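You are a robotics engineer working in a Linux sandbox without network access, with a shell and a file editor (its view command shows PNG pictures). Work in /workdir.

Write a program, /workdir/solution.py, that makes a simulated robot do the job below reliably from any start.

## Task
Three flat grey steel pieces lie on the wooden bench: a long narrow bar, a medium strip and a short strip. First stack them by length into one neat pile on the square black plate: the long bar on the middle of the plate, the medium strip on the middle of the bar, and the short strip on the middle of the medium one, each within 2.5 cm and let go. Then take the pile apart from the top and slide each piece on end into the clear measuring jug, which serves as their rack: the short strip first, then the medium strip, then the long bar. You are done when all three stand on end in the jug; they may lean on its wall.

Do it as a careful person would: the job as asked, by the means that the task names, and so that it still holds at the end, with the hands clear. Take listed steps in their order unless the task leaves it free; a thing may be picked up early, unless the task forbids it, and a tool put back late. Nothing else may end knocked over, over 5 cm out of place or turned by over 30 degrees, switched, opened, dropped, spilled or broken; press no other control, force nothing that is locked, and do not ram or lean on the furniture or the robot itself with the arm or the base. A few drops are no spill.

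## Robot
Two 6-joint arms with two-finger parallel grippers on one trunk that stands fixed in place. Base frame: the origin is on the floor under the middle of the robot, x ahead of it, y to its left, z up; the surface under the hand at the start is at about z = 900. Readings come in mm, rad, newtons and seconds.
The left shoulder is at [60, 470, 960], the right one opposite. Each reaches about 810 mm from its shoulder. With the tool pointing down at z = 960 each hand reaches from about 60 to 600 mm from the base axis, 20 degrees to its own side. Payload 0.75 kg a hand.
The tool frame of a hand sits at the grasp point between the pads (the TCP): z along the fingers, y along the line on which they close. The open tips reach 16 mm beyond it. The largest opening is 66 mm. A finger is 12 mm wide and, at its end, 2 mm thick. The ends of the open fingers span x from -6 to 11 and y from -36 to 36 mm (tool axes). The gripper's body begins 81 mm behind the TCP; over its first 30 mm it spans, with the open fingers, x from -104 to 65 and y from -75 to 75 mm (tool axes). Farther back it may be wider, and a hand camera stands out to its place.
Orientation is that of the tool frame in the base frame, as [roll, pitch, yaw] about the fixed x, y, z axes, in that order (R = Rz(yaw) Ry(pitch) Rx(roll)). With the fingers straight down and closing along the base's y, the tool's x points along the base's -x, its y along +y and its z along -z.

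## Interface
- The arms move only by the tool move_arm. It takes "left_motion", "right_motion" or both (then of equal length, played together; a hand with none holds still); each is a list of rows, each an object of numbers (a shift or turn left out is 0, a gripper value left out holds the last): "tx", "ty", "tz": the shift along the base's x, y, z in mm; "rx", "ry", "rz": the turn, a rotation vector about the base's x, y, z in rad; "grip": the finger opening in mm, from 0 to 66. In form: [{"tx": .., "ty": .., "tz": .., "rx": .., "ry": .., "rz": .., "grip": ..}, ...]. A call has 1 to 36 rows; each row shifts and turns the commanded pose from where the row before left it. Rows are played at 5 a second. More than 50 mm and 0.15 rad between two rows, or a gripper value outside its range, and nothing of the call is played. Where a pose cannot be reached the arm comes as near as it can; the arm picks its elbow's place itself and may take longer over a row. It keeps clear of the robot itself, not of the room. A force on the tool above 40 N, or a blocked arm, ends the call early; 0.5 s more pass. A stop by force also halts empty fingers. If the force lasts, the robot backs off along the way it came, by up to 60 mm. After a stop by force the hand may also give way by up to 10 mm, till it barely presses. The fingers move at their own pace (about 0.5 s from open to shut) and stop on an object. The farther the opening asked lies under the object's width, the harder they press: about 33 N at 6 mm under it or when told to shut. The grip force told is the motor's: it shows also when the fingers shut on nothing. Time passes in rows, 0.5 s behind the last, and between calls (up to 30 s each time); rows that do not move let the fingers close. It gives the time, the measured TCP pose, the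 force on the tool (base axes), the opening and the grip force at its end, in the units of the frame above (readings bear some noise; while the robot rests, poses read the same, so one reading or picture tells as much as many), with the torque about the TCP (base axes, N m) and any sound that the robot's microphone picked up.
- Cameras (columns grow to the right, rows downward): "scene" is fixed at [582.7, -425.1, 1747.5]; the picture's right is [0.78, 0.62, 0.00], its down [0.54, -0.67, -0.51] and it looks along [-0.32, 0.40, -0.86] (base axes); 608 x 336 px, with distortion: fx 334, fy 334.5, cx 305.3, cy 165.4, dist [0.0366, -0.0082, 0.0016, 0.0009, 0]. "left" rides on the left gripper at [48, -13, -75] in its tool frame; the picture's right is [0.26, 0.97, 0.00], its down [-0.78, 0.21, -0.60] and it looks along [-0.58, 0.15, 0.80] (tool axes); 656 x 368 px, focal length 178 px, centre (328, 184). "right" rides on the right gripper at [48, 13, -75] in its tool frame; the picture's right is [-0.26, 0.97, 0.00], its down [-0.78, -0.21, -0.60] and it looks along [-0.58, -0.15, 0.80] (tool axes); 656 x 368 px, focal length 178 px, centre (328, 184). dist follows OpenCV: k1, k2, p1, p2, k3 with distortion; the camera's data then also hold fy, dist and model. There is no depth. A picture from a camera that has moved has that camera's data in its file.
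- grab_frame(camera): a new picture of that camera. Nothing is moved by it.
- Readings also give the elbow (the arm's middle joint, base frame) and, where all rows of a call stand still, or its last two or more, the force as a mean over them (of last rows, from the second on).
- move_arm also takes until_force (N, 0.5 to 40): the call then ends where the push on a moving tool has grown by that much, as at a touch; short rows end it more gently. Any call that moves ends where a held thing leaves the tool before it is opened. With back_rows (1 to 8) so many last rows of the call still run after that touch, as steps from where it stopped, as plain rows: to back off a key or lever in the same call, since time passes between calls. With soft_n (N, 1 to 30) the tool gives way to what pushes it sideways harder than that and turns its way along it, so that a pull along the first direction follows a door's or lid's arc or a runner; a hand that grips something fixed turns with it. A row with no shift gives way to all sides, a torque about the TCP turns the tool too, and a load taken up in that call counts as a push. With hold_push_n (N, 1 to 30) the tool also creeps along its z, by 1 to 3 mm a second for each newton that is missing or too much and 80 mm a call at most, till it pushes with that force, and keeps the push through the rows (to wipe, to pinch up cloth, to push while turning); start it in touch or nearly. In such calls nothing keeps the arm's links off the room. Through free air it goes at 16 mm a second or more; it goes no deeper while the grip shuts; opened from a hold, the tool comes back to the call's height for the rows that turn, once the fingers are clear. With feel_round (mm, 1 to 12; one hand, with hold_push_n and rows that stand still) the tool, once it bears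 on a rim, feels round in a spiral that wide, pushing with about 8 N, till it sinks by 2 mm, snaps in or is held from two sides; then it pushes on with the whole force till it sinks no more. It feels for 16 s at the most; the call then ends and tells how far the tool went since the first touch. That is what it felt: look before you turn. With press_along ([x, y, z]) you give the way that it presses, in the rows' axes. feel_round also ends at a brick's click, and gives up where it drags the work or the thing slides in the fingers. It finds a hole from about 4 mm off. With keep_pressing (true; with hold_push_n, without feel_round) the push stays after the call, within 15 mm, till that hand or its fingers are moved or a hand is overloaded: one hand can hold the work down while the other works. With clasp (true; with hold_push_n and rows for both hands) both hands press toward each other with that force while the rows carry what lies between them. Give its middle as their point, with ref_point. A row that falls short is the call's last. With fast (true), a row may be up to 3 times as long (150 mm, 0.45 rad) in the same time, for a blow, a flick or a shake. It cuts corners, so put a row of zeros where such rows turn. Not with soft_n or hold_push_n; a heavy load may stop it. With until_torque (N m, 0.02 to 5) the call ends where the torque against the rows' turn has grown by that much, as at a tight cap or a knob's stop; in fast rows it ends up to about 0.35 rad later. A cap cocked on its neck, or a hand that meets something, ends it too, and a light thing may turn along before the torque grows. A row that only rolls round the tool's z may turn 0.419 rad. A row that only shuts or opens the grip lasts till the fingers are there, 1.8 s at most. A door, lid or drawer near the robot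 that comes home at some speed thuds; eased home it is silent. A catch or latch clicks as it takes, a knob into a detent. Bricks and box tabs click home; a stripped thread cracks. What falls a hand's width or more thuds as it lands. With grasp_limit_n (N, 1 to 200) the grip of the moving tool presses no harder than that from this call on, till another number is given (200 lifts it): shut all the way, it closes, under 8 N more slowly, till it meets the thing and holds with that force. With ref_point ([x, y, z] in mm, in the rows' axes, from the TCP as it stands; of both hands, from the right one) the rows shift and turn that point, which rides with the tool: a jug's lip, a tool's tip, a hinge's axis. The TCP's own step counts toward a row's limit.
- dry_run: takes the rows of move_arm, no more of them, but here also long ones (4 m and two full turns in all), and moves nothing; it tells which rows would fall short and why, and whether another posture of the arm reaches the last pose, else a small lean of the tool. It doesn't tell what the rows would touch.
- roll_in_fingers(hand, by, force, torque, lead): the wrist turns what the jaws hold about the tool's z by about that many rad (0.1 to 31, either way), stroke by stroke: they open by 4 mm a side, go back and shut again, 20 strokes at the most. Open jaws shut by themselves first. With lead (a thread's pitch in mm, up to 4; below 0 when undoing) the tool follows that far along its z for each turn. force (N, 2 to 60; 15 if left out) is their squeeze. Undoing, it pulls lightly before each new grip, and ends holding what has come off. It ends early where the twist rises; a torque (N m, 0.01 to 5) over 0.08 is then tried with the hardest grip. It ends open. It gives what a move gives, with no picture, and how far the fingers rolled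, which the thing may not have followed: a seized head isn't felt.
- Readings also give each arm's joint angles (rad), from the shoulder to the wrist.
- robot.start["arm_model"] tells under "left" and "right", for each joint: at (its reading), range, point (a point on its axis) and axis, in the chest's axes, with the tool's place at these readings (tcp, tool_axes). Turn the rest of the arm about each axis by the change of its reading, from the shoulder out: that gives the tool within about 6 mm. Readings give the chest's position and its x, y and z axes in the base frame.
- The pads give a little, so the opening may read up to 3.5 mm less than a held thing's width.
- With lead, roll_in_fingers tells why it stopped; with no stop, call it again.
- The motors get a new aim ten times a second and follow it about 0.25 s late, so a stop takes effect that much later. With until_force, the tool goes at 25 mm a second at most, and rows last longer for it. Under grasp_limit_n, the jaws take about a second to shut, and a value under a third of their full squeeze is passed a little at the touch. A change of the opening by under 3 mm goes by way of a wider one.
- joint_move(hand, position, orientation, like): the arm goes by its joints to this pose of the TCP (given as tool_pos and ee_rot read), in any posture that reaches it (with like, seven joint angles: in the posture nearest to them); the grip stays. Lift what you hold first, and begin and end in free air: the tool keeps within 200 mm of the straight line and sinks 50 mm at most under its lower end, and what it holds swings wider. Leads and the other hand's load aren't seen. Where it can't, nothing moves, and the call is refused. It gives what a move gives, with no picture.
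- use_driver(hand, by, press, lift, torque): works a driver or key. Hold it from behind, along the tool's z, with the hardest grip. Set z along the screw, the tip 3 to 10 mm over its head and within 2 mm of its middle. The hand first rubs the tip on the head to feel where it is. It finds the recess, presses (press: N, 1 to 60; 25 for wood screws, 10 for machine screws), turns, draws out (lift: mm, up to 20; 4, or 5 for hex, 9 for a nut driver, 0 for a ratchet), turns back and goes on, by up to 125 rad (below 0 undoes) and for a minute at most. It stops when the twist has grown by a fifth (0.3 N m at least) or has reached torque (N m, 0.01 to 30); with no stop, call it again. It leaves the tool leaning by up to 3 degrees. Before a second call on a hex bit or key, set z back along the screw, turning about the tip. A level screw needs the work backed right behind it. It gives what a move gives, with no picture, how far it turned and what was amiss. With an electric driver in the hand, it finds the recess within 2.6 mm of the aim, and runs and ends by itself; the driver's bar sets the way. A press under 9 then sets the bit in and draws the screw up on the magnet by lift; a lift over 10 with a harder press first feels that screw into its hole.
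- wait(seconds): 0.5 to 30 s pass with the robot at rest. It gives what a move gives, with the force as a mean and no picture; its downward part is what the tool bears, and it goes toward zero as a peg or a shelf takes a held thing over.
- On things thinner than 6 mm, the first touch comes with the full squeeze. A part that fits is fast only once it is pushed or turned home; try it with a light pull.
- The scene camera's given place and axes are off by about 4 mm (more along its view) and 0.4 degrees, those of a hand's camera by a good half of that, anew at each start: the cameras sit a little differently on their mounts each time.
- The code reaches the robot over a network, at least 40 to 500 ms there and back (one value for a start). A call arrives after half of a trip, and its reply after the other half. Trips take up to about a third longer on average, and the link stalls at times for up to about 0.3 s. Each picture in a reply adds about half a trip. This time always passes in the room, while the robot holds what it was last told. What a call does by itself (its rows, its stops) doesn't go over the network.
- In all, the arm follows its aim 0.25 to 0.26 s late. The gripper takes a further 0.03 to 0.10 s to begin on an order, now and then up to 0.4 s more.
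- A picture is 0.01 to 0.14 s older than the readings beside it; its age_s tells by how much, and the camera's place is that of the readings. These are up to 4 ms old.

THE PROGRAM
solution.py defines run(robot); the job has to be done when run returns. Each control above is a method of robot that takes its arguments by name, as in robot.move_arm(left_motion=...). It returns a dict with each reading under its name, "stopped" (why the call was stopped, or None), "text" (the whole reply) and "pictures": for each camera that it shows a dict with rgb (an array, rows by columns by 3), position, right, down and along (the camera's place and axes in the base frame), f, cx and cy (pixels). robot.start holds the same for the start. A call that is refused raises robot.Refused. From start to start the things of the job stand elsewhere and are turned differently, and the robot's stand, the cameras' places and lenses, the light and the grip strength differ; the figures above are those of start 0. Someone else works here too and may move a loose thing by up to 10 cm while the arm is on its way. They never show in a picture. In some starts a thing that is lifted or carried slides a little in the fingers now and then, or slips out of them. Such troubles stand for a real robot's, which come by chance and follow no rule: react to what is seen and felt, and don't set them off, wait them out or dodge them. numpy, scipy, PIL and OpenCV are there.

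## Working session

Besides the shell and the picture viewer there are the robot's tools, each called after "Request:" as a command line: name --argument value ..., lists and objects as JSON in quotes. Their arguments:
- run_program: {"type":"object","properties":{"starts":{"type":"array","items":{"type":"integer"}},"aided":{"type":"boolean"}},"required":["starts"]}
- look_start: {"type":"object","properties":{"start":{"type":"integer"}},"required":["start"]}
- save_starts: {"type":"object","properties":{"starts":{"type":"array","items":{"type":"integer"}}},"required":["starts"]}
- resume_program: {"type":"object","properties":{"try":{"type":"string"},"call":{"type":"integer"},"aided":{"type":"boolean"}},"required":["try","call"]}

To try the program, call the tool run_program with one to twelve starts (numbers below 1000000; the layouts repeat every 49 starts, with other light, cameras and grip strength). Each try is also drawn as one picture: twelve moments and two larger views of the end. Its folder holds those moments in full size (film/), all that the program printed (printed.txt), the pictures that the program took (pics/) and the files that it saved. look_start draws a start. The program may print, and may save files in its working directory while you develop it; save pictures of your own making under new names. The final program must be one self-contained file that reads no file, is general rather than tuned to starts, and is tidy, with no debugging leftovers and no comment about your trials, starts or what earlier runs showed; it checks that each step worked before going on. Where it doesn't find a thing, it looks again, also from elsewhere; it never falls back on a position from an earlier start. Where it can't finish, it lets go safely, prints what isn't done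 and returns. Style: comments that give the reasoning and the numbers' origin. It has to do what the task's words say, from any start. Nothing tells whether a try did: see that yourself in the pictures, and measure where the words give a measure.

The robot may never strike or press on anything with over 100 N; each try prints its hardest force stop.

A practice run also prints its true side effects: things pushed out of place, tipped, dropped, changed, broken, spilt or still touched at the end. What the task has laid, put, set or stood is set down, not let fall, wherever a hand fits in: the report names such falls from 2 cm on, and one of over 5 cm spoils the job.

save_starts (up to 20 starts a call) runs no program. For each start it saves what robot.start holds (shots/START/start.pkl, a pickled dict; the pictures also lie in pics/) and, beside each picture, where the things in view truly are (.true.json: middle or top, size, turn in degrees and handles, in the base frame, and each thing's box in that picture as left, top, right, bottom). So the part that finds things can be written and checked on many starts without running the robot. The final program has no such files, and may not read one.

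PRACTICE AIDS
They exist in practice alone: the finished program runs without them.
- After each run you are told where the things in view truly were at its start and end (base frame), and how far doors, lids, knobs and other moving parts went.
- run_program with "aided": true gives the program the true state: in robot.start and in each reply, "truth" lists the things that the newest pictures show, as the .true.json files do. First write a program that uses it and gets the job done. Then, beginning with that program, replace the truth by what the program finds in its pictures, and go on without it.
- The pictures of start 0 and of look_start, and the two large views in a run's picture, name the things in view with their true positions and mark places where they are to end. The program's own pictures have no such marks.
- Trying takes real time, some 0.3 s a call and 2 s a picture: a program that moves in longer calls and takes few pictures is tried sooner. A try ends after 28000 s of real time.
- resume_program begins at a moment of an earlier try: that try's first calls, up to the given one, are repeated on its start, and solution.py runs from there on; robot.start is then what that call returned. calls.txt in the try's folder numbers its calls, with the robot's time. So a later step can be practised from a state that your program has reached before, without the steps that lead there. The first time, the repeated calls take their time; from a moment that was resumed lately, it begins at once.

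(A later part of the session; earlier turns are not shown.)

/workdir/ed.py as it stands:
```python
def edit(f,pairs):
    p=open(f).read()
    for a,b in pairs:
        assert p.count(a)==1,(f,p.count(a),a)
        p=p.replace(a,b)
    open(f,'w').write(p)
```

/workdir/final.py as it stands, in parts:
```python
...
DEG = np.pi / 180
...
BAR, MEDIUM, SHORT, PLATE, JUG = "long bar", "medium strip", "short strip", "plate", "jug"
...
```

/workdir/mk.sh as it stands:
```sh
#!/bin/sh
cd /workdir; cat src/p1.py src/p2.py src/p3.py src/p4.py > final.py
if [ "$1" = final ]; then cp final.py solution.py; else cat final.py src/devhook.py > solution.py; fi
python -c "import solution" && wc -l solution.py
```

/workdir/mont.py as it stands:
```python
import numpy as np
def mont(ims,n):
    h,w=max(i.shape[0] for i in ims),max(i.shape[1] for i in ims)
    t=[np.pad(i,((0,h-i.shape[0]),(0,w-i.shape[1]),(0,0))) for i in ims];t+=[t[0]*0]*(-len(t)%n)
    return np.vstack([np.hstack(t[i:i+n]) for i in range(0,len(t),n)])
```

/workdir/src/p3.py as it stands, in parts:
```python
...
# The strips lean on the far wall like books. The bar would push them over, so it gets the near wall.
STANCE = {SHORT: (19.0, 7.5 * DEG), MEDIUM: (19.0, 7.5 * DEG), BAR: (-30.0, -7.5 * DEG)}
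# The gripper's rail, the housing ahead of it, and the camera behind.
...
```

```bash
cd /workdir; export OMP_NUM_THREADS=1; tail -25 mock.py; (python mock.py 0 24 1 -n > o1.txt 2>&1 &) ; (python mock.py 25 48 1 -n > o2.txt 2>&1 &) ; sleep 2
```

```text
        hand.held=None;job.world.lose(n,p);hand.width=0;t.put(n,p,1.);ev('JUMBLE',n,p*[1,1,1/DEG],'side %.0f'%side,t.lying[n]*[1,1/DEG,1/DEG])
        raise Stuck(f"the {n} has slipped out of the fingers")
    return _put0(job,hand,aim,watched)
Job.put=jput
if '-j' in sys.argv: Job.rack_next=lambda s:True
_pr=print
def print(*a):
    if G.get('on'): ev('PRINT',*a)
    else: _pr(*a,flush=True)
def ev(*a): G['ev'].append(' '.join(str(x) for x in a))
if __name__=='__main__':
  a,b,seed=map(int,sys.argv[1:4]);step=2 if '-2' in sys.argv else 1
  for i in range(a,b+1,step):
    s,T=load(i);t=World({h:Arm(h,s) for h in('left','right')})
    for n in (PLATE,JUG)+PIECES: t.put(n,tplace(T,n),1.)
    t.handle_votes=-20.*(np.abs(wrap(BEARINGS-t.place(JUG)[2]))>6*DEG)
    q='-n' not in sys.argv;G.update(j=set(),sw='',rw='',ex={},t=t,rng=np.random.default_rng(seed*100+i),ev=[],calls=0,room=99.,strain=0.,picks=0,slip=.02*q,moves=2*q,on=True);t0=time.time()
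    try: run(R(s))
    except Exception: ev(traceback.format_exc())
    G['on']=False;ok=any('Done' in e for e in G['ev'])
    other=[e for e in G['ev'] if 'PRINT' in e and not any(k in e for k in('Done','slipped','has moved from'))]
    if not ok or other or G['room']<3 or G['strain']>100 or G['picks']>10 or '-v' in sys.argv: print(i,'ok' if ok else 'FAIL','picks',G['picks'],'calls',G['calls'],'room %.0f %s strain %.0f %s'%(G['room'],G['rw']*(G['room']<3),G['strain'],G['sw']*(G['strain']>100)),'%.0fs'%(time.time()-t0),'drag'*any('drag' in e for e in G['ev']),*[o[20:] for o in other[:2]])
    if G['ex'] and '-x' in sys.argv: print(i,'picks',G['picks'],*['%s %.1f/%.0f'%(k,*v) for k,v in G['ex'].items()])
    if not ok or '-v' in sys.argv:
        for e in ([e for e in G['ev'] if 'JUMBLE' in e][-1:]+G['ev'][-2:] if '-j' in sys.argv and '-v' not in sys.argv else G['ev'][-(60 if '-v' in sys.argv else 14):]): print('     ',e[-600:])
```

Request:
run_program --starts '[445,448,450,452,461,463,466,470]' --aided true

```text
start 445: the program ran to its end; ended at 459 s after 405 calls; force stops 0; side effects: none; picture: runs/048_start445/film.png
truly, at the start (base frame, mm): sawn flat bar middle [374.0, -10.0, 905.0], turned -180.0 degrees; scaly cover plate middle [484.0, 143.0, 903.0], turned -172.0 degrees; long butt strip middle [503.0, -152.0, 904.0], turned -180.0 degrees; short butt strip middle [479.0, 472.0, 904.0], turned -180.0 degrees; water jug middle [343.0, 321.0, 972.0], turned 162.0 degrees
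truly, at the end (base frame, mm): sawn flat bar middle [321.0, 340.0, 1014.0], turned 152.0 degrees; scaly cover plate middle [484.0, 143.0, 903.0], turned -172.0 degrees; long butt strip middle [383.0, 307.0, 977.0], turned 150.0 degrees; water jug middle [344.0, 321.0, 972.0], turned 162.0 degrees; vice jaw middle [255.0, 820.0, 970.0], slid to -0.0 (shut 0.0, open 80.0); vice screw bar middle [180.0, 820.0, 946.0], turned to -0.0 degrees (shut 0.0, open 200.0)
truly, parts that move: vice jaw slides from 0 (shut) to 80 (open) mm: -0 at the start, -0 to -0 on the way, -0 at the end; vice screw bar turns from 0 (shut) to 200 (open) degrees: -0 at the start, -0 to -0 on the way, -0 at the end; right fitting bench drawer slides from 0 (shut) to 415 (open) mm: 0 at the start, 0 to 0 on the way, 0 at the end
[457] Done: the pile was built, and all three pieces stand in the jug.
END ('lon', 83, 904.0, 43) ('med', 105, 904.0, 26) ('sho', 105, 904.0, 31)
calls 405 looks 44 cpu 14

start 448: the program ran to its end; ended at 603 s after 509 calls; force stops 0; side effects: none; picture: runs/048_start448/film.png
truly, at the start (base frame, mm): sawn flat bar middle [336.0, -162.0, 905.0], turned 180.0 degrees; scaly cover plate middle [444.0, -14.0, 903.0], turned -120.0 degrees; long butt strip middle [338.0, -269.0, 904.0], turned 180.0 degrees; short butt strip middle [389.0, 332.0, 904.0], turned 180.0 degrees; jug top [335.0, 204.0, 904.0], turned 176.0 degrees; water jug middle [320.0, 205.0, 972.0], turned 176.0 degrees
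truly, at the end (base frame, mm): sawn flat bar middle [296.0, 229.0, 1014.0], turned -43.0 degrees; scaly cover plate middle [445.0, -14.0, 903.0], turned -120.0 degrees; long butt strip middle [340.0, 183.0, 976.0], turned 132.0 degrees; short butt strip middle [350.0, 180.0, 963.0], turned 134.0 degrees; water jug middle [314.0, 198.0, 972.0], turned -179.0 degrees
truly, parts that move: left fitting bench drawer slides from 0 (shut) to 415 (open) mm: 0 at the start, 0 to 0 on the way, 0 at the end; right fitting bench drawer slides from 0 (shut) to 415 (open) mm: 0 at the start, 0 to 0 on the way, 0 at the end; vice jaw slides from 0 (shut) to 80 (open) mm: -0 at the start, -0 to -0 on the way, -0 at the end; vice screw bar turns from 0 (shut) to 200 (open) degrees: -0 at the start, -0 to -0 on the way, -0 at the end
[265] Trying again: the short strip has slipped out of the fingers.
[596] Done: the pile was built, and all three pieces stand in the jug.
END ('lon', 82, 904.0, 44) ('med', 110, 904.0, 19) ('sho', 107, 904.0, 28)
calls 509 looks 59 cpu 21

start 450: the program ran to its end; ended at 489 s after 430 calls; force stops 0; side effects: none; picture: runs/048_start450/film.png
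truly, at the start (base frame, mm): sawn flat bar middle [640.0, -218.0, 905.0], turned -180.0 degrees; scaly cover plate middle [443.0, -94.0, 903.0], turned 165.0 degrees; long butt strip middle [541.0, -281.0, 904.0], turned -180.0 degrees; short butt strip middle [553.0, 220.0, 904.0], turned -180.0 degrees; water jug middle [372.0, 123.0, 972.0], turned 65.0 degrees
truly, at the end (base frame, mm): sawn flat bar middle [335.0, 137.0, 1013.0], turned 133.0 degrees; scaly cover plate middle [443.0, -94.0, 903.0], turned 165.0 degrees; long butt strip middle [377.0, 85.0, 977.0], turned -53.0 degrees; short butt strip middle [385.0, 80.0, 963.0], turned -53.0 degrees; vice jaw middle [255.0, 770.0, 970.0], slid to -0.0 (shut 0.0, open 80.0); vice screw bar middle [180.0, 770.0, 946.0], turned to -0.0 degrees (shut 0.0, open 200.0)
truly, parts that move: vice jaw slides from 0 (shut) to 80 (open) mm: -0 at the start, -0 to -0 on the way, -0 at the end; vice screw bar turns from 0 (shut) to 200 (open) degrees: -0 at the start, -0 to -0 on the way, -0 at the end
[73] Trying again: the long bar has slipped out of the fingers.
[487] Done: the pile was built, and all three pieces stand in the jug.
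END ('lon', 80, 904.0, 43) ('med', 106, 904.0, 24) ('sho', 102, 904.0, 32)
calls 430 looks 50 cpu 18

start 452: the program ran to its end; ended at 423 s after 363 calls; force stops 0; side effects: none; picture: runs/048_start452/film.png
truly, at the start (base frame, mm): sawn flat bar middle [354.0, -228.0, 905.0], turned -180.0 degrees; scaly cover plate middle [316.0, -120.0, 903.0], turned -180.0 degrees; long butt strip middle [424.0, -373.0, 904.0], turned -180.0 degrees; short butt strip middle [316.0, 286.0, 904.0], turned -180.0 degrees; jug top [382.0, 66.0, 904.0], turned 106.0 degrees; water jug middle [378.0, 80.0, 972.0], turned 106.0 degrees; sanding block middle [626.0, -450.0, 915.0], turned -180.0 degrees; lid middle [750.0, -60.0, 1019.0], turned -180.0 degrees
truly, at the end (base frame, mm): sawn flat bar middle [357.0, 96.0, 1013.0], turned -50.0 degrees; scaly cover plate middle [316.0, -120.0, 903.0], turned 180.0 degrees; long butt strip middle [405.0, 43.0, 977.0], turned 137.0 degrees; short butt strip middle [405.0, 34.0, 963.0], turned -43.0 degrees; sanding block middle [626.0, -450.0, 915.0], turned -180.0 degrees
truly, parts that move: vice jaw slides from 0 (shut) to 80 (open) mm: -0 at the start, -0 to -0 on the way, -0 at the end; vice screw bar turns from 0 (shut) to 200 (open) degrees: -0 at the start, -0 to -0 on the way, -0 at the end; left fitting bench drawer slides from 0 (shut) to 415 (open) mm: 0 at the start, 0 to 0 on the way, 0 at the end; right fitting bench drawer slides from 0 (shut) to 415 (open) mm: 0 at the start, 0 to 0 on the way, 0 at the end
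[421] Done: the pile was built, and all three pieces stand in the jug.
END ('lon', 80, 904.0, 43) ('med', 106, 904.0, 28) ('sho', 104, 904.0, 35)
calls 363 looks 39 cpu 10

start 461: the program ran to its end; ended at 510 s after 384 calls; force stops 0; side effects: none; picture: runs/048_start461/film.png
truly, at the start (base frame, mm): sawn flat bar middle [453.0, -116.0, 905.0], turned 180.0 degrees; scaly cover plate middle [328.0, 71.0, 903.0], turned 160.0 degrees; long butt strip middle [466.0, -185.0, 904.0], turned 180.0 degrees; short butt strip middle [374.0, 334.0, 904.0], turned 180.0 degrees; water jug middle [552.0, 261.0, 972.0], turned -2.0 degrees
truly, at the end (base frame, mm): sawn flat bar middle [495.0, 273.0, 1014.0], turned -24.0 degrees; scaly cover plate middle [328.0, 71.0, 903.0], turned 160.0 degrees; long butt strip middle [561.0, 243.0, 978.0], turned 157.0 degrees; short butt strip middle [571.0, 244.0, 964.0], turned -23.0 degrees; vice jaw middle [255.0, 770.0, 970.0], slid to -0.0 (shut 0.0, open 80.0); vice screw bar middle [180.0, 770.0, 946.0], turned to -0.0 degrees (shut 0.0, open 200.0); water jug middle [555.0, 258.0, 972.0], turned -1.0 degrees
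truly, parts that move: vice jaw slides from 0 (shut) to 80 (open) mm: -0 at the start, -0 to -0 on the way, -0 at the end; vice screw bar turns from 0 (shut) to 200 (open) degrees: -0 at the start, -0 to -0 on the way, -0 at the end
[82] Trying again: the long bar has slipped out of the fingers.
[507] Done: the pile was built, and all three pieces stand in the jug.
END ('lon', 84, 904.0, 47) ('med', 105, 904.0, 25) ('sho', 101, 904.0, 33)
calls 384 looks 46 cpu 12

start 463: the program ran to its end; ended at 446 s after 379 calls; force stops 0; side effects: none; picture: runs/048_start463/film.png
truly, at the start (base frame, mm): sawn flat bar middle [457.0, -132.0, 905.0], turned -180.0 degrees; scaly cover plate middle [396.0, -6.0, 903.0], turned 11.0 degrees; long butt strip middle [458.0, -288.0, 904.0], turned -180.0 degrees; short butt strip middle [513.0, 316.0, 904.0], turned -180.0 degrees; jug top [311.0, 179.0, 904.0], turned 101.0 degrees; water jug middle [308.0, 193.0, 972.0], turned 101.0 degrees
truly, at the end (base frame, mm): sawn flat bar middle [282.0, 197.0, 1014.0], turned -27.0 degrees; scaly cover plate middle [396.0, -6.0, 903.0], turned 11.0 degrees; long butt strip middle [340.0, 166.0, 976.0], turned 152.0 degrees; short butt strip middle [346.0, 161.0, 963.0], turned -28.0 degrees; vice jaw middle [255.0, 670.0, 970.0], slid to -0.0 (shut 0.0, open 80.0); vice screw bar middle [180.0, 670.0, 946.0], turned to -0.0 degrees (shut 0.0, open 200.0); water jug middle [320.0, 191.0, 972.0], turned 97.0 degrees
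truly, parts that move: vice jaw slides from 0 (shut) to 80 (open) mm: -0 at the start, -0 to -0 on the way, -0 at the end; vice screw bar turns from 0 (shut) to 200 (open) degrees: -0 at the start, -0 to -0 on the way, -0 at the end; right fitting bench drawer slides from 0 (shut) to 415 (open) mm: 0 at the start, 0 to 0 on the way, 0 at the end; left fitting bench drawer slides from 0 (shut) to 415 (open) mm: 0 at the start, 0 to 0 on the way, 0 at the end
[444] Done: the pile was built, and all three pieces stand in the jug.
END ('lon', 82, 904.0, 44) ('med', 110, 904.0, 21) ('sho', 106, 904.0, 28)
calls 379 looks 45 cpu 12

start 466: the program ran to its end; ended at 425 s after 394 calls; force stops 0; side effects: none; picture: runs/048_start466/film.png
truly, at the start (base frame, mm): sawn flat bar middle [439.0, -81.0, 905.0], turned -180.0 degrees; scaly cover plate middle [406.0, 40.0, 903.0], turned -18.0 degrees; long butt strip middle [349.0, -206.0, 904.0], turned -180.0 degrees; short butt strip middle [531.0, 341.0, 904.0], turned -180.0 degrees; water jug middle [338.0, 274.0, 972.0], turned -100.0 degrees
truly, at the end (base frame, mm): sawn flat bar middle [301.0, 303.0, 1014.0], turned -31.0 degrees; scaly cover plate middle [406.0, 40.0, 903.0], turned -18.0 degrees; long butt strip middle [356.0, 267.0, 976.0], turned 146.0 degrees; short butt strip middle [363.0, 266.0, 963.0], turned -34.0 degrees; water jug middle [338.0, 266.0, 972.0], turned -97.0 degrees
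truly, parts that move: vice jaw slides from 0 (shut) to 80 (open) mm: -0 at the start, -0 to -0 on the way, -0 at the end; left fitting bench drawer slides from 0 (shut) to 415 (open) mm: 0 at the start, 0 to 0 on the way, 0 at the end; right fitting bench drawer slides from 0 (shut) to 415 (open) mm: 0 at the start, 0 to 0 on the way, 0 at the end
[162] Trying again: the short strip has slipped out of the fingers.
[423] Done: the pile was built, and all three pieces stand in the jug.
END ('lon', 83, 904.0, 44) ('med', 108, 904.0, 21) ('sho', 106, 904.0, 27)
calls 394 looks 47 cpu 14

start 470: the program ran to its end; ended at 765 s after 567 calls; force stops 0; side effects: none; picture: runs/048_start470/film.png
truly, at the start (base frame, mm): sawn flat bar middle [487.0, -178.0, 905.0], turned -180.0 degrees; scaly cover plate middle [518.0, 59.0, 903.0], turned -70.0 degrees; long butt strip middle [501.0, -270.0, 904.0], turned -180.0 degrees; short butt strip middle [564.0, 368.0, 904.0], turned -180.0 degrees; water jug middle [382.0, 300.0, 972.0], turned 133.0 degrees
truly, at the end (base frame, mm): sawn flat bar middle [347.0, 292.0, 1013.0], turned 177.0 degrees; scaly cover plate middle [518.0, 59.0, 903.0], turned -70.0 degrees; long butt strip middle [415.0, 288.0, 977.0], turned 177.0 degrees; short butt strip middle [422.0, 286.0, 963.0], turned -3.0 degrees; water jug middle [380.0, 301.0, 972.0], turned 134.0 degrees
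truly, parts that move: vice jaw slides from 0 (shut) to 80 (open) mm: -0 at the start, -0 to -0 on the way, -0 at the end; vice screw bar turns from 0 (shut) to 200 (open) degrees: -0 at the start, -0 to -0 on the way, -0 at the end; left fitting bench drawer slides from 0 (shut) to 415 (open) mm: 0 at the start, 0 to 0 on the way, 0 at the end; right fitting bench drawer slides from 0 (shut) to 415 (open) mm: 0 at the start, 0 to 0 on the way, 0 at the end
[203] Trying again: the medium strip has slipped out of the fingers.
[305] Trying again: the medium strip has slipped out of the fingers.
[645] Trying again: the long bar has slipped out of the fingers.
[763] Done: the pile was built, and all three pieces stand in the jug.
END ('lon', 80, 904.0, 43) ('med', 107, 904.0, 25) ('sho', 105, 904.0, 32)
calls 567 looks 66 cpu 28
```

```bash
cd /workdir; export OMP_NUM_THREADS=1; cat o1.txt o2.txt | cut -c1-140 | grep -v "slide_in" | head; cat o1.txt o2.txt | grep -c FAIL; mkdir -p bak/c13b; cp src/*.py bak/c13b/; python - <<'E'
from ed import edit
edit('src/p3.py',[
("STANCE = {SHORT: (19.0, 7.5 * DEG), MEDIUM: (19.0, 7.5 * DEG), BAR: (-30.0, -7.5 * DEG)}","STANCE = {SHORT: (19.0, 7.5 * DEG), MEDIUM: (20.0, 8.5 * DEG), BAR: (16.0, 8.5 * DEG)}"),
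])
E
./mk.sh; python t68.py 'runs/048_start448' 'runs/048_start46[136]' | grep -v saw
```

```text
0 ok picks 7 calls 202 room -31  z1181 w30 t49 strain 69  8s 
1 ok picks 7 calls 191 room -14  z1091 w30 t34 strain 17  7s 
2 ok picks 6 calls 170 room -31  z1182 w30 t42 strain 22  3s 
3 ok picks 6 calls 173 room -14  z1091 w30 t34 strain 6  3s 
4 ok picks 7 calls 187 room -14  z1091 w30 t27 strain 2  6s 
5 ok picks 6 calls 180 room -14  z1091 w30 t34 strain 15  6s drag
6 ok picks 8 calls 217 room -14  z1091 w30 t28 strain 22  24s 
7 ok picks 7 calls 187 room -14  z1091 w30 t27 strain 38  10s 
8 ok picks 10 calls 257 room -14  z1091 w30 t35 strain 12  17s 
9 ok picks 7 calls 194 room -14  z1091 w30 t28 strain 49  11s 
0
2418 solution.py
runs/048_start448
   335 406.8 w50 sho  7° z913 s21/-2  jug [334. 204.]
   341 411.0 w50 sho  8° z904 s24/0  jug [334. 202.]
   342 412.3 w56 sho 15° z904 s31/0  jug [331. 200.]
   405 483.2 w49 sho 15° z904 s30/0  jug [331. 200.]
   406 484.1 w49 sho 15° z904 s30/0  lon  9° z916 s22/-2  jug [331. 200.]
   409 486.6 w49 sho 15° z904 s31/0  lon 11° z908 s23/-2  jug [331. 200.]
   410 487.4 w49 sho 15° z904 s29/1  lon 12° z905 s21/-1  jug [332. 199.]
   417 492.4 w49 sho 14° z904 s30/2  lon 14° z904 s16/-2  jug [330. 199.]
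   418 494.0 w55 sho 16° z904 s30/2  lon 19° z904 s22/-2  jug [330. 199.]
   480 571.1 w29 sho 17° z904 s29/2  lon 20° z904 s20/-2  jug [330. 199.]
runs/048_start461
   223 302.0 w50 sho  6° z911 s24/-1  jug [538. 262.]
   230 308.4 w50 sho  7° z904 s25/-1  jug [539. 260.]
   231 310.6 w55 sho 13° z904 s30/-1  jug [541. 260.]
   294 393.9 w50 sho 14° z904 s29/-1  jug [541. 260.]
   295 394.9 w50 sho 13° z904 s31/0  lon  8° z912 s22/-3  jug [541. 260.]
   296 396.0 w50 sho 10° z904 s33/-1  lon  8° z911 s26/-5  jug [541. 260.]
   305 404.6 w50 sho 10° z904 s34/1  lon 10° z904 s21/-5  jug [541. 258.]
   306 407.2 w56 sho 10° z904 s35/-1  lon 13° z904 s25/-7  jug [541. 258.]
   363 483.8 w30 sho 11° z904 s34/-1  lon 15° z904 s25/-6  jug [541. 258.]
runs/048_start463
   213 257.1 w50 sho  8° z910 s23/-2  jug [313. 180.]
   220 262.3 w50 sho  9° z905 s22/-2  jug [315. 179.]
   221 263.7 w56 sho 14° z904 s30/-3  jug [321. 177.]
   288 343.3 w50 sho 15° z904 s30/-3  jug [321. 177.]
   289 344.2 w50 sho 14° z904 s30/-3  lon 11° z909 s24/-2  jug [321. 177.]
   298 351.2 w50 sho 14° z904 s31/-2  lon 12° z904 s22/-2  jug [321. 177.]
   299 352.6 w56 sho 15° z904 s30/-3  lon 18° z904 s22/-2  jug [322. 177.]
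   357 423.3 w30 sho 16° z904 s29/-3  lon 20° z904 s21/-2  jug [322. 177.]
runs/048_start466
   239 267.6 w50 sho  8° z911 s26/-1  jug [341. 288.]
   246 272.3 w50 sho  8° z904 s24/-1  jug [343. 285.]
   247 273.4 w55 sho 12° z904 s27/-2  jug [343. 284.]
   302 332.5 w50 sho 14° z904 s29/-1  jug [343. 284.]
   303 333.3 w50 sho 15° z904 s28/-3  jug [343. 284.]
   306 335.6 w50 sho 14° z904 s28/-2  jug [343. 284.]
   307 336.5 w50 sho 14° z904 s29/-1  lon 10° z911 s22/-4  jug [343. 284.]
   313 341.2 w50 sho 14° z904 s29/-1  lon 12° z904 s22/-1  jug [342. 283.]
   314 342.0 w50 sho 13° z904 s30/-1  lon 13° z904 s20/-3  jug [341. 283.]
   315 342.0 w50 sho 13° z904 s30/-1  lon 13° z904 s20/-3  jug [341. 283.]
   316 343.1 w55 sho 15° z904 s28/1  lon 17° z904 s23/-2  jug [341. 282.]
   373 405.6 w30 sho 16° z904 s28/1  lon 18° z904 s22/-3  jug [341. 281.]
```

Request:
run_program --starts '[445,448,450,452,461,463,466,469]' --aided true

```text
start 445: the program ran to its end; ended at 433 s after 343 calls; force stops 0; side effects: none; picture: runs/049_start445/film.png
truly, at the start (base frame, mm): sawn flat bar middle [374.0, -10.0, 905.0], turned -180.0 degrees; scaly cover plate middle [484.0, 143.0, 903.0], turned -172.0 degrees; long butt strip middle [503.0, -152.0, 904.0], turned -180.0 degrees; short butt strip middle [479.0, 472.0, 904.0], turned -180.0 degrees; water jug middle [343.0, 321.0, 972.0], turned 162.0 degrees
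truly, at the end (base frame, mm): sawn flat bar middle [484.0, 143.0, 911.0], turned 156.0 degrees; scaly cover plate middle [484.0, 143.0, 903.0], turned -172.0 degrees; long butt strip middle [484.0, 144.0, 920.0], turned -21.0 degrees; short butt strip middle [384.0, 218.0, 913.0], turned -142.0 degrees; water jug middle [343.0, 321.0, 972.0], turned 162.0 degrees; vice jaw middle [255.0, 820.0, 970.0], slid to -0.0 (shut 0.0, open 80.0); vice screw bar middle [180.0, 820.0, 946.0], turned to -0.0 degrees (shut 0.0, open 200.0)
truly, parts that move: vice jaw slides from 0 (shut) to 80 (open) mm: -0 at the start, -0 to -0 on the way, -0 at the end; vice screw bar turns from 0 (shut) to 200 (open) degrees: -0 at the start, -0 to -0 on the way, -0 at the end; right fitting bench drawer slides from 0 (shut) to 415 (open) mm: 0 at the start, 0 to 0 on the way, 0 at the end; left fitting bench drawer slides from 0 (shut) to 415 (open) mm: 0 at the start, 0 to 0 on the way, 0 at the end
[210] Trying again: the short strip has slipped out of the fingers.
[292] Trying again: the short strip has slipped out of the fingers.
[331] Trying again: the short strip leaves a finger no room to come down.
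[376] Trying again: the short strip leaves a finger no room to come down.
[403] Trying again: the left hand cannot get to its place.
[413] Trying again: the left hand cannot get to its place.
[417] Trying again: the left hand cannot get to its place.
[421] Trying again: the left hand cannot get to its place.
[425] Trying again: the left hand cannot get to its place.
[429] Given up: the left hand cannot get to its place. Not done: standing the short strip in the jug, standing the medium strip in the jug, standing the long bar in the jug.
END ('lon', 0, 906.0, 215) ('med', 0, 916.0, 214) ('sho', 23, 900.0, 102)
calls 343 looks 45 cpu 35

start 448: the program ran to its end; ended at 474 s after 415 calls; force stops 0; side effects: none; picture: runs/049_start448/film.png
truly, at the start (base frame, mm): sawn flat bar middle [336.0, -162.0, 905.0], turned 180.0 degrees; scaly cover plate middle [444.0, -14.0, 903.0], turned -120.0 degrees; long butt strip middle [338.0, -269.0, 904.0], turned 180.0 degrees; short butt strip middle [389.0, 332.0, 904.0], turned 180.0 degrees; jug top [335.0, 204.0, 904.0], turned 176.0 degrees; water jug middle [320.0, 205.0, 972.0], turned 176.0 degrees
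truly, at the end (base frame, mm): sawn flat bar middle [350.0, 183.0, 1001.0], turned 130.0 degrees; scaly cover plate middle [444.0, -14.0, 903.0], turned -120.0 degrees; long butt strip middle [345.0, 189.0, 971.0], turned 129.0 degrees; short butt strip middle [361.0, 172.0, 963.0], turned -51.0 degrees; water jug middle [324.0, 196.0, 972.0], turned 172.0 degrees
truly, parts that move: left fitting bench drawer slides from 0 (shut) to 415 (open) mm: 0 at the start, 0 to 0 on the way, 0 at the end; right fitting bench drawer slides from 0 (shut) to 415 (open) mm: 0 at the start, 0 to 0 on the way, 0 at the end; vice jaw slides from 0 (shut) to 80 (open) mm: -0 at the start, -0 to -0 on the way, -0 at the end
[472] Done: the pile was built, and all three pieces stand in the jug.
END ('lon', 121, 904.0, 16) ('med', 121, 904.0, 8) ('sho', 105, 904.0, 31)
calls 415 looks 49 cpu 15

start 450: the program ran to its end; ended at 576 s after 470 calls; force stops 0; side effects: none; picture: runs/049_start450/film.png
truly, at the start (base frame, mm): sawn flat bar middle [640.0, -218.0, 905.0], turned -180.0 degrees; scaly cover plate middle [443.0, -94.0, 903.0], turned 165.0 degrees; long butt strip middle [541.0, -281.0, 904.0], turned -180.0 degrees; short butt strip middle [553.0, 220.0, 904.0], turned -180.0 degrees; water jug middle [372.0, 123.0, 972.0], turned 65.0 degrees
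truly, at the end (base frame, mm): sawn flat bar middle [376.0, 88.0, 1003.0], turned -46.0 degrees; scaly cover plate middle [443.0, -94.0, 903.0], turned 165.0 degrees; long butt strip middle [374.0, 96.0, 972.0], turned -46.0 degrees; short butt strip middle [392.0, 82.0, 963.0], turned 134.0 degrees; vice jaw middle [255.0, 770.0, 970.0], slid to -0.0 (shut 0.0, open 80.0); vice screw bar middle [180.0, 770.0, 946.0], turned to -0.0 degrees (shut 0.0, open 200.0)
truly, parts that move: vice jaw slides from 0 (shut) to 80 (open) mm: -0 at the start, -0 to -0 on the way, -0 at the end; vice screw bar turns from 0 (shut) to 200 (open) degrees: -0 at the start, -0 to -0 on the way, -0 at the end
[146] Trying again: the short strip does not lie as it did.
[359] Trying again: the medium strip has slipped out of the fingers.
[574] Done: the pile was built, and all three pieces stand in the jug.
END ('lon', 119, 904.0, 18) ('med', 119, 904.0, 9) ('sho', 103, 904.0, 31)
calls 470 looks 57 cpu 26

start 452: the program ran to its end; ended at 493 s after 418 calls; force stops 0; side effects: none; picture: runs/049_start452/film.png
truly, at the start (base frame, mm): sawn flat bar middle [354.0, -228.0, 905.0], turned -180.0 degrees; scaly cover plate middle [316.0, -120.0, 903.0], turned -180.0 degrees; long butt strip middle [424.0, -373.0, 904.0], turned -180.0 degrees; short butt strip middle [316.0, 286.0, 904.0], turned -180.0 degrees; jug top [382.0, 66.0, 904.0], turned 106.0 degrees; water jug middle [378.0, 80.0, 972.0], turned 106.0 degrees; sanding block middle [626.0, -450.0, 915.0], turned -180.0 degrees; lid middle [750.0, -60.0, 1019.0], turned -180.0 degrees
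truly, at the end (base frame, mm): sawn flat bar middle [398.0, 49.0, 1001.0], turned 130.0 degrees; scaly cover plate middle [316.0, -120.0, 903.0], turned 180.0 degrees; long butt strip middle [389.0, 50.0, 970.0], turned 136.0 degrees; short butt strip middle [402.0, 37.0, 962.0], turned -44.0 degrees; sanding block middle [626.0, -450.0, 915.0], turned -180.0 degrees
truly, parts that move: vice jaw slides from 0 (shut) to 80 (open) mm: -0 at the start, -0 to -0 on the way, -0 at the end; vice screw bar turns from 0 (shut) to 200 (open) degrees: -0 at the start, -0 to -0 on the way, -0 at the end; left fitting bench drawer slides from 0 (shut) to 415 (open) mm: 0 at the start, 0 to 0 on the way, 0 at the end; right fitting bench drawer slides from 0 (shut) to 415 (open) mm: 0 at the start, 0 to 0 on the way, 0 at the end
[380] Trying again: the long bar has slipped out of the fingers.
[491] Done: the pile was built, and all three pieces stand in the jug.
END ('lon', 122, 904.0, 17) ('med', 121, 904.0, 13) ('sho', 110, 904.0, 30)
calls 418 looks 46 cpu 13

start 461: the program ran to its end; ended at 520 s after 382 calls; force stops 0; side effects: none; picture: runs/049_start461/film.png
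truly, at the start (base frame, mm): sawn flat bar middle [453.0, -116.0, 905.0], turned 180.0 degrees; scaly cover plate middle [328.0, 71.0, 903.0], turned 160.0 degrees; long butt strip middle [466.0, -185.0, 904.0], turned 180.0 degrees; short butt strip middle [374.0, 334.0, 904.0], turned 180.0 degrees; water jug middle [552.0, 261.0, 972.0], turned -2.0 degrees
truly, at the end (base frame, mm): sawn flat bar middle [534.0, 260.0, 1002.0], turned 134.0 degrees; scaly cover plate middle [328.0, 71.0, 903.0], turned 160.0 degrees; long butt strip middle [530.0, 266.0, 971.0], turned 134.0 degrees; short butt strip middle [547.0, 251.0, 963.0], turned -47.0 degrees; vice jaw middle [255.0, 770.0, 970.0], slid to -0.0 (shut 0.0, open 80.0); vice screw bar middle [180.0, 770.0, 946.0], turned to -0.0 degrees (shut 0.0, open 200.0); water jug middle [540.0, 273.0, 972.0], turned 4.0 degrees
truly, parts that move: vice jaw slides from 0 (shut) to 80 (open) mm: -0 at the start, -0 to -0 on the way, -0 at the end; vice screw bar turns from 0 (shut) to 200 (open) degrees: -0 at the start, -0 to -0 on the way, -0 at the end
[126] Trying again: the medium strip has slipped out of the fingers.
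[517] Done: the pile was built, and all three pieces stand in the jug.
END ('lon', 120, 904.0, 14) ('med', 120, 904.0, 7) ('sho', 104, 904.0, 30)
calls 382 looks 45 cpu 13

start 463: the program ran to its end; ended at 464 s after 396 calls; force stops 0; side effects: none; picture: runs/049_start463/film.png
truly, at the start (base frame, mm): sawn flat bar middle [457.0, -132.0, 905.0], turned -180.0 degrees; scaly cover plate middle [396.0, -6.0, 903.0], turned 11.0 degrees; long butt strip middle [458.0, -288.0, 904.0], turned -180.0 degrees; short butt strip middle [513.0, 316.0, 904.0], turned -180.0 degrees; jug top [311.0, 179.0, 904.0], turned 101.0 degrees; water jug middle [308.0, 193.0, 972.0], turned 101.0 degrees
truly, at the end (base frame, mm): sawn flat bar middle [330.0, 169.0, 1001.0], turned 132.0 degrees; scaly cover plate middle [396.0, -6.0, 903.0], turned 11.0 degrees; long butt strip middle [321.0, 171.0, 970.0], turned 132.0 degrees; short butt strip middle [334.0, 154.0, 963.0], turned -48.0 degrees; vice jaw middle [255.0, 670.0, 970.0], slid to -0.0 (shut 0.0, open 80.0); vice screw bar middle [180.0, 670.0, 946.0], turned to -0.0 degrees (shut 0.0, open 200.0); water jug middle [318.0, 195.0, 972.0], turned 91.0 degrees
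truly, parts that move: vice jaw slides from 0 (shut) to 80 (open) mm: -0 at the start, -0 to -0 on the way, -0 at the end; vice screw bar turns from 0 (shut) to 200 (open) degrees: -0 at the start, -0 to -0 on the way, -0 at the end; right fitting bench drawer slides from 0 (shut) to 415 (open) mm: 0 at the start, 0 to 0 on the way, 0 at the end; left fitting bench drawer slides from 0 (shut) to 415 (open) mm: 0 at the start, 0 to 0 on the way, 0 at the end
[462] Done: the pile was built, and all three pieces stand in the jug.
END ('lon', 121, 904.0, 16) ('med', 121, 904.0, 9) ('sho', 107, 904.0, 30)
calls 396 looks 45 cpu 12

start 466: the program ran to its end; ended at 484 s after 448 calls; force stops 0; side effects: none; picture: runs/049_start466/film.png
truly, at the start (base frame, mm): sawn flat bar middle [439.0, -81.0, 905.0], turned -180.0 degrees; scaly cover plate middle [406.0, 40.0, 903.0], turned -18.0 degrees; long butt strip middle [349.0, -206.0, 904.0], turned -180.0 degrees; short butt strip middle [531.0, 341.0, 904.0], turned -180.0 degrees; water jug middle [338.0, 274.0, 972.0], turned -100.0 degrees
truly, at the end (base frame, mm): sawn flat bar middle [353.0, 274.0, 1003.0], turned 147.0 degrees; scaly cover plate middle [406.0, 40.0, 903.0], turned -18.0 degrees; long butt strip middle [360.0, 270.0, 976.0], turned 147.0 degrees; short butt strip middle [370.0, 266.0, 963.0], turned -33.0 degrees; water jug middle [342.0, 268.0, 972.0], turned -98.0 degrees
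truly, parts that move: vice jaw slides from 0 (shut) to 80 (open) mm: -0 at the start, -0 to -0 on the way, -0 at the end; left fitting bench drawer slides from 0 (shut) to 415 (open) mm: 0 at the start, 0 to 0 on the way, 0 at the end; right fitting bench drawer slides from 0 (shut) to 415 (open) mm: 0 at the start, 0 to 0 on the way, 0 at the end
[120] Trying again: the medium strip has slipped out of the fingers.
[192] Trying again: the short strip has slipped out of the fingers.
[227] Trying again: the short strip has slipped out of the fingers.
[482] Done: the pile was built, and all three pieces stand in the jug.
END ('lon', 118, 904.0, 12) ('med', 109, 904.0, 20) ('sho', 104, 904.0, 30)
calls 448 looks 53 cpu 15

start 469: the program ran to its end; ended at 435 s after 375 calls; force stops 0; side effects: none; picture: runs/049_start469/film.png
truly, at the start (base frame, mm): sawn flat bar middle [413.0, -200.0, 905.0], turned 180.0 degrees; scaly cover plate middle [393.0, -82.0, 903.0], turned -3.0 degrees; long butt strip middle [424.0, -262.0, 904.0], turned 180.0 degrees; short butt strip middle [463.0, 281.0, 904.0], turned 180.0 degrees; water jug middle [502.0, 127.0, 972.0], turned 7.0 degrees; bench grinder switch middle [524.0, -1080.0, 928.0], turned to -7.0 degrees (shut -7.0, open 7.0); bench grinder wheels middle [600.0, -1080.0, 1025.0], turned to 0.0 degrees (shut 0.0, open 180.0)
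truly, at the end (base frame, mm): sawn flat bar middle [506.0, 98.0, 1011.0], turned 142.0 degrees; scaly cover plate middle [393.0, -82.0, 903.0], turned -3.0 degrees; long butt strip middle [509.0, 99.0, 977.0], turned 144.0 degrees; short butt strip middle [517.0, 96.0, 964.0], turned -36.0 degrees
truly, parts that move: bench grinder switch turns from -7 (shut) to 7 (open) degrees: -7 at the start, -7 to -7 on the way, -7 at the end; bench grinder wheels turns from 0 (shut) to 180 (open) degrees: 0 at the start, 0 to 0 on the way, 0 at the end; vice jaw slides from 0 (shut) to 80 (open) mm: -0 at the start, -0 to -0 on the way, -0 at the end; right fitting bench drawer slides from 0 (shut) to 415 (open) mm: 0 at the start, 0 to 0 on the way, 0 at the end; left fitting bench drawer slides from 0 (shut) to 415 (open) mm: 0 at the start, 0 to 0 on the way, 0 at the end; vice screw bar turns from 0 (shut) to 200 (open) degrees: -0 at the start, -0 to -0 on the way, -0 at the end
[433] Done: the pile was built, and all three pieces stand in the jug.
END ('lon', 107, 904.0, 23) ('med', 106, 904.0, 24) ('sho', 102, 904.0, 32)
calls 375 looks 43 cpu 12
```

```bash
cd /workdir; export OMP_NUM_THREADS=1; cp -r runs/049_start445 keep/; awk -F'[][ ]+' '$3>=180' runs/049_start445/log.txt | grep -v "travel" | cut -c1-250 | head -110; cat lk.py; cat mp.py
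```

```text
[146   181]   grip (66,) -> 65.5
[149   184]   grip (66.0,) -> 65.5
[150   184]   look#18 left cam [-0.7 -0.   0.2] conf f,med,pla  seen med pla[-1.9 -5.2  0.5] sho[-3.1 -4.5  0.1] jug[-3.2 -3.7  0. ] lon[-1.3 -5.6  0.1] med[-1.5 -5.7 -0.4] H2 0.1s
[150   184] pick  left short strip 0.00 
[154   192]   look#19 left cam [-0.8 -0.9 -0.5] conf f,sho  seen sho pla[-1.9 -5.2  0.5] sho[-3.  -4.4  0. ] jug[-3.2 -3.7  0. ] lon[-1.3 -5.6  0.1] med[-1.5 -5.7 -0.4] H2 0.1s
[155   193]   grip (np.float64(66.0),) -> 65.5
[164   200]   lower -> 0.8 off [0.1 0.1 0.9] el 93
[165   200]   look#20 left cam [-0.5 -0.4  1. ] conf f,sho  seen sho pla[-1.9 -5.2  0.5] sho[-3.  -4.3 -0. ] jug[-3.2 -3.7  0. ] lon[-1.3 -5.6  0.1] med[-1.5 -5.7 -0.4] H2 0.1s
[166   202]   grip (0, 200.0) -> 49.4
[168   205] put  left  ['plate', 'long bar', 'medium strip']
[170   209] STOPPED stopped in row 8 (left hand): the held thing left the tool; the commanded pose is now the 
[171   210] PRINT Trying again: the short strip has slipped out of the fingers.
[171   210] free_hands 
[172   211]   grip (66.0,) -> 66.0
[173   212]   grip (66.0,) -> 65.6
[173   212] take_stock 
[177   218]   look#21 scene cam [-0.   0.3 -0. ] conf jug,lon,med,pla,sho sho=0.94 seen jug,lon,med,pla,sho pla[-1.9 -5.2  0.5] jug[-3.1 -3.7  0. ] lon[-0.2 -5.9  0.2] med[-2.9 -5.9 -0.2] sho[-2.4 -9.6  0.5] H2 0.2s
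[177   218] pick  left short strip 0.00 
[181   224]   look#22 left cam [ 1.2  0.4 -0.8] conf f,pla,sho  seen sho pla[-1.8 -5.   0.6] jug[-3.2 -3.5  0. ] lon[-0.1 -5.6  0.3] med[-2.8 -5.4 -0.1] sho[-2.2 -3.8 -0. ] H2 0.1s
[184   226]   grip (np.float64(66.0),) -> 66.0
[193   234]   lower -> 0.7 off [ 1.7 -0.4  0.9] el 71
[194   234]   look#23 left cam [0.1 0.2 1.1] conf f,sho  seen sho pla[-1.8 -5.   0.6] jug[-3.2 -3.5  0. ] lon[-0.1 -5.6  0.3] med[-2.8 -5.4 -0.1] sho[-2.2 -3.8 -0.1] H2 0.1s
[195   236]   grip (0, 200.0) -> 49.8
[197   238] put  left  ['plate', 'long bar', 'medium strip']
[201   244]   look#24 left cam [ 0.4  0.2 -0.3] conf pla lon=0.28/67 med=0.29/35 seen pla pla[-1.8 -5.   0.6] jug[-3.2 -3.5  0. ] lon[-0.1 -5.6  0.3] med[-2.8 -5.4 -0.1] H2 0.6s
[211   253]   lower -> -0.1 off [ 1.3 -0.   0.1] el 57 held err [-2.2 -5.6  0. ] tilt 0 z [924.0, 932.0]
[211   253] let_go  left
[212   255]   grip (66,) -> 65.8
[215   258]   grip (66.0,) -> 65.8
[216   258]   look#25 left cam [ 0.1 -0.3  0. ] conf f,lon,pla,sho  seen sho pla[-1.8 -5.2  0.6] jug[-3.2 -3.7  0. ] lon[-0.6 -5.6  0.3] med[-2.9 -5.6 -0.1] sho[-2.  -5.1  0.1] H2 0.1s
[216   258] racking left -28
[216   258] pick  left short strip -40.00
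[219   261]   look#26 left cam [-0.5 -0.   0.3] conf f,lon,pla,sho  seen sho pla[-1.8 -5.2  0.6] jug[-3.2 -3.6  0. ] lon[ 1.2 -2.8 -1.7] med[-2.8 -5.6 -0.1] sho[-2.2 -5.1  0.1] H2 0.1s
[220   263]   grip (6,) -> 6.6
[228   269]   lower -> 2.2 off [ 0.3 -0.7  2.2] el 68
[230   272]   grip (np.float64(66.0),) -> 66.4
[236   277]   lower -> None off [-0.4  0.7  0.1] el 69
[237   277]   look#27 left cam [-0.4  0.6 -0.3] conf pla,sho  seen sho pla[-1.8 -5.1  0.6] jug[-3.2 -3.6  0. ] lon[ 1.3 -2.8 -1.7] med[-2.8 -5.6 -0.1] sho[-2.2 -5.1 -0. ] H2 0.1s
[238   280]   grip (0, 12.0) -> 49.9
[238   280] stand_up  left 0.59
[243   285]   gauge#28 ok tilt 49 swing 34->28.4 ahead 41->47.0 above -4.1 true hang 20 err [-0.4 -5.8  1.2]
[244   286]   grip (0,) -> 49.8 held err [-0.9 -6.1  2.2] tilt 69 z [944.0, 1060.0]
[244   286] slide_in  left -0.49
[246   290] STOPPED stopped in row 10 (left hand): the held thing left the tool; the commanded pose is now the
[247   292] PRINT Trying again: the short strip has slipped out of the fingers.
[247   292] free_hands 
[248   294]   grip (66.0,) -> 66.0
[249   295]   grip (66.0,) -> 65.6
[249   295] take_stock 
[253   300]   look#29 scene cam [-0.   0.2 -0. ] conf jug,lon,med,pla sho=0.55 seen jug,lon,med,pla pla[-1.8 -5.2  0.6] jug[-3.2 -3.6  0. ] lon[ 1.7 -2.9 -1.6] med[-2.7 -5.7 -0.1] H2 0.2s
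[257   307]   look#30 left cam [-0.1  0.7  1.8] conf f,jug,lon,med,pla sho=0.60 seen  pla[-1.8 -5.2  0.6] jug[-3.2 -3.8  0. ] lon[-0.1 -4.8  0.2] med[-2.6 -4.7  0. ] H2 0.2s
[261   311]   look#31 left cam [0.1 0.  0.3] conf f,jug,lon,med,pla sho=0.91 seen  pla[-1.8 -5.2  0.6] jug[-3.2 -4.   0. ] lon[-0.4 -5.   0.3] med[-2.9 -4.6  0.1] H2 0.3s
[261   311]   heap short strip 3.02/3 [381.2 212.2  39.4] [908.5   0.  -21.3]
[261   311]   untangle {'short strip'} pla[-1.8 -5.2  0.6] jug[-3.2 -4.   0. ] lon[-0.4 -5.   0.3] med[-2.9 -4.6  0.1] <[908.5   0.  -21.3] t23 z909.0>sho[-2.8 -5.8  1.4]
[261   311] racking left -28
[261   311]   relay? short strip ['104.33', 'left', 'end', '0.17']
[261   311] pick  left short strip -40.00
[266   322]   look#32 left cam [-0.3  0.6 -2.3] conf f,med,sho  seen sho pla[-2.1 -5.4  0.6] jug[-3.7 -4.3  0. ] lon[-0.8 -5.2  0.4] med[-3.3 -4.9  0.3] <[908.5   0.  -21.3] t23 z909.0>sho[-2.  -5.1 -0.1] H2 0.1s
[268   324]   grip (np.float64(66.0),) -> 66.0
[276   331]   lower -> 6.0 off [-3.1 -2.2  6.5] el 106
[276   331] PRINT Trying again: the short strip leaves a finger no room to come down.
[276   331] free_hands 
[279   334]   grip (66.0,) -> 66.0
[280   335]   grip (66.0,) -> 65.6
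[280   335] take_stock 
[284   344]   look#33 scene cam [-0.   0.1  0. ] conf jug,lon,med,pla sho=0.51 seen jug,lon,med,pla pla[-2.1 -5.4  0.6] jug[-3.7 -4.3  0. ] lon[-0.3 -5.6  0.3] med[-3.1 -5.6  0.5] H2 0.2s
[288   352]   look#34 left cam [-0.  -0.8  1.4] conf f,lon,med,pla sho=0.89 seen  pla[-2.1 -5.4  0.6] jug[-3.7 -4.3  0. ] lon[-0.9 -5.6  0.3] med[-3.2 -4.9  0.5] H2 0.2s
[292   358]   look#35 left cam [-1.5 -0.1 -0.7] conf f,jug,med,pla sho=0.50 seen  pla[-2.1 -5.4  0.6] jug[-3.6 -4.2  0. ] lon[-1.  -5.7  0.3] med[-3.4 -5.1  0.4] H2 0.3s
[292   358]   heap short strip 3.22/3 [381.4 210.4  37.3] [908.5   0.  -21.3]
[292   358]   untangle {'short strip'} pla[-2.1 -5.4  0.6] jug[-3.6 -4.2  0. ] lon[-1.  -5.7  0.3] med[-3.4 -5.1  0.4] <[908.5   0.  -21.3] t23 z909.0>sho[-2.6 -7.6 -0.7]
[292   358] racking left -28
[292   358]   relay? short strip ['150.65', 'left', 'end', '0.17']
[292   358] pick  left short strip -40.00
[297   367]   look#36 left cam [ 0.2 -0.4 -0.8] conf f,jug,med,pla,sho  seen sho pla[-2.  -5.9  0.6] jug[-3.5 -4.7  0. ] lon[-1.1 -6.3  0.3] med[-3.6 -5.8  0.4] <[908.5   0.  -21.3] t23 z909.0>sho[-2.6 -6.  -0.1] H2 0.1s
[299   369]   grip (np.float64(66.0),) -> 66.0
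[307   376]   lower -> 6.0 off [-5.5 -3.   6. ] el 106
[307   376] PRINT Trying again: the short strip leaves a finger no room to come down.
[307   376] free_hands 
[310   379]   grip (66.0,) -> 66.1
[311   380]   grip (66.0,) -> 65.6
[311   380] take_stock 
[315   388]   look#37 scene cam [-0.   0.1  0. ] conf jug,lon,med,pla sho=0.53 seen jug,lon,med,pla pla[-2.  -5.9  0.6] jug[-3.6 -4.7  0. ] lon[-0.3 -6.5  0.5] med[-3.2 -6.2  0.6] H2 0.2s
[319   397]   look#38 left cam [ 0.5 -0.2  1.5] conf f,lon,med,pla sho=0.89 seen  pla[-2.  -5.9  0.6] jug[-3.6 -4.7  0. ] lon[-0.5 -6.4  0.4] med[-3.3 -5.4  0.5] H2 0.2s
[323   403]   look#39 left cam [0.2 0.  0.9] conf f,jug,lon,med,pla sho=0.88 seen  pla[-2.  -5.9  0.6] jug[-3.6 -4.7  0. ] lon[-0.6 -6.4  0.3] med[-3.5 -5.3  0.4] H2 0.3s
[323   403]   heap short strip 3.37/3 [381.2 211.   36.6] [909.1   0.  -22.8]
[323   403]   untangle {'short strip'} pla[-2.  -5.9  0.6] jug[-3.6 -4.7  0. ] lon[-0.6 -6.4  0.3] med[-3.5 -5.3  0.4] <[909.1   0.  -22.8] t23 z909.0>sho[-2.8 -7.  -1.4]
[323   403] racking left -28
[323   403]   relay? short strip ['210.30', 'left', 'end', '0.17']
[323   403] pick  left short strip -40.00
[323   403] PRINT Trying again: the left hand cannot get to its place.
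[323   403] free_hands 
[324   407]   grip (66.0,) -> 66.1
[325   408]   grip (66.0,) -> 65.6
[325   408] take_stock 
[329   413]   look#40 scene cam [-0.   0.1  0.1] conf jug,lon,med,pla,sho  seen jug,lon,med,pla,sho pla[-2.  -5.8  0.6] jug[-3.6 -4.6  0. ] lon[ 0.1 -6.6  0.4] med[-3.2 -5.9  0.6] <[909.1   0.  -22.8] t23 z909.0>sho[-2.6 -8.1 -1.7] H2 0.1s
[329   413] racking left -28
[329   413]   relay? short strip ['207.62', 'left', 'end', '0.17']
[329   413] pick  left short strip -40.00
[329   413] PRINT Trying again: the left hand cannot get to its place.
[329   413] free_hands 
[330   416]   grip (66.0,) -> 66.1
[331   417]   grip (66.0,) -> 65.6
[331   417] take_stock 
[332   417]   look#41 scene cam [0.  0.  0.1] conf jug,lon,med,pla,sho  seen jug,lon,med,pla,sho pla[-2.1 -5.8  0.6] jug[-3.6 -4.6  0. ] lon[ 0.4 -6.7  0.5] med[-3.  -6.3  0.7] <[909.1   0.  -22.8] t23 z909.0>sho[-2.4 -8.2 -1.9] H2 0.1s
[332   417] racking left -28
[332   417]   relay? short strip ['209.53', 'left', 'end', '0.17']
[332   417] pick  left short strip -40.00
[332   417] PRINT Trying again: the left hand cannot get to its place.
[332   417] free_hands 
[333   420]   grip (66.0,) -> 66.1
"""replay logged looks: python lk.py run idx...  (-r: rerun study; -p plain)"""
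import sys,pickle,time
exec(open('t1.py').read().split("if __name__")[0]);exec(open('src/p3.py').read())
def world_of(L,snap):
    w=World({h:Arm(h,L['start']) for h in('left','right')});w.__dict__.update(pickle.loads(pickle.dumps(snap)));w.loads={k:held_of(v) for k,v in w.loads.items()};return w
def held_of(t): return None if t is None else Held(*t)
def pic_of(e): return Picture(e['source'],e['data'],e['opening'],held_of(e['held']))
if __name__=='__main__':
    a=[x for x in sys.argv[1:] if not x.startswith('-')];L=pickle.load(open(a[0]+'/log.pkl','rb'));ims=[]
    for i in map(int,a[1:]):
        e=L['looks'][i];pic=pic_of(e)
        if '-r' in sys.argv and e['kind']=='study':
            w=world_of(L,e['before']);print(i,w.study(pic,e['wanted']),errs(w,e['T']) if e['T'] else '')
        else: w=world_of(L,e.get('after',e['before']));w2=world_of(L,e['before']);w2.prepare(pic)
        im=pic.rgb[:,:,::-1].clip(0,255).astype(np.uint8).copy() if '-p' in sys.argv else show(w,pic)
        cv2.putText(im,str(i),(5,18),0,.6,(0,255,255),2);ims.append(cv2.resize(im,(656,368)))
    cv2.imwrite('dev/a.png',mont(ims,3 if len(ims)>4 else 2))
"""python mont.py RUN name... -> dev/a.png"""
import sys,glob,cv2,numpy as np
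r=sys.argv[1];t=[]
for n in sys.argv[2:]:
    f=glob.glob(f'{r}/pics/{int(n):03d}_*.png')[0];im=cv2.imread(f);im=(255*(im/255.)**.65).astype(np.uint8)
    im=cv2.resize(im,(656,368));cv2.putText(im,f.split('/')[-1],(3,14),0,.5,(0,255,255),1);t.append(im)
t+=[t[0]*0]*(len(t)%2);cv2.imwrite('dev/a.png',np.vstack([np.hstack(t[i:i+2]) for i in range(0,len(t),2)]))
```

```bash
cd /workdir; export OMP_NUM_THREADS=1; python lk.py runs/049_start445 31 32 -p
```

```text
(no output)
```

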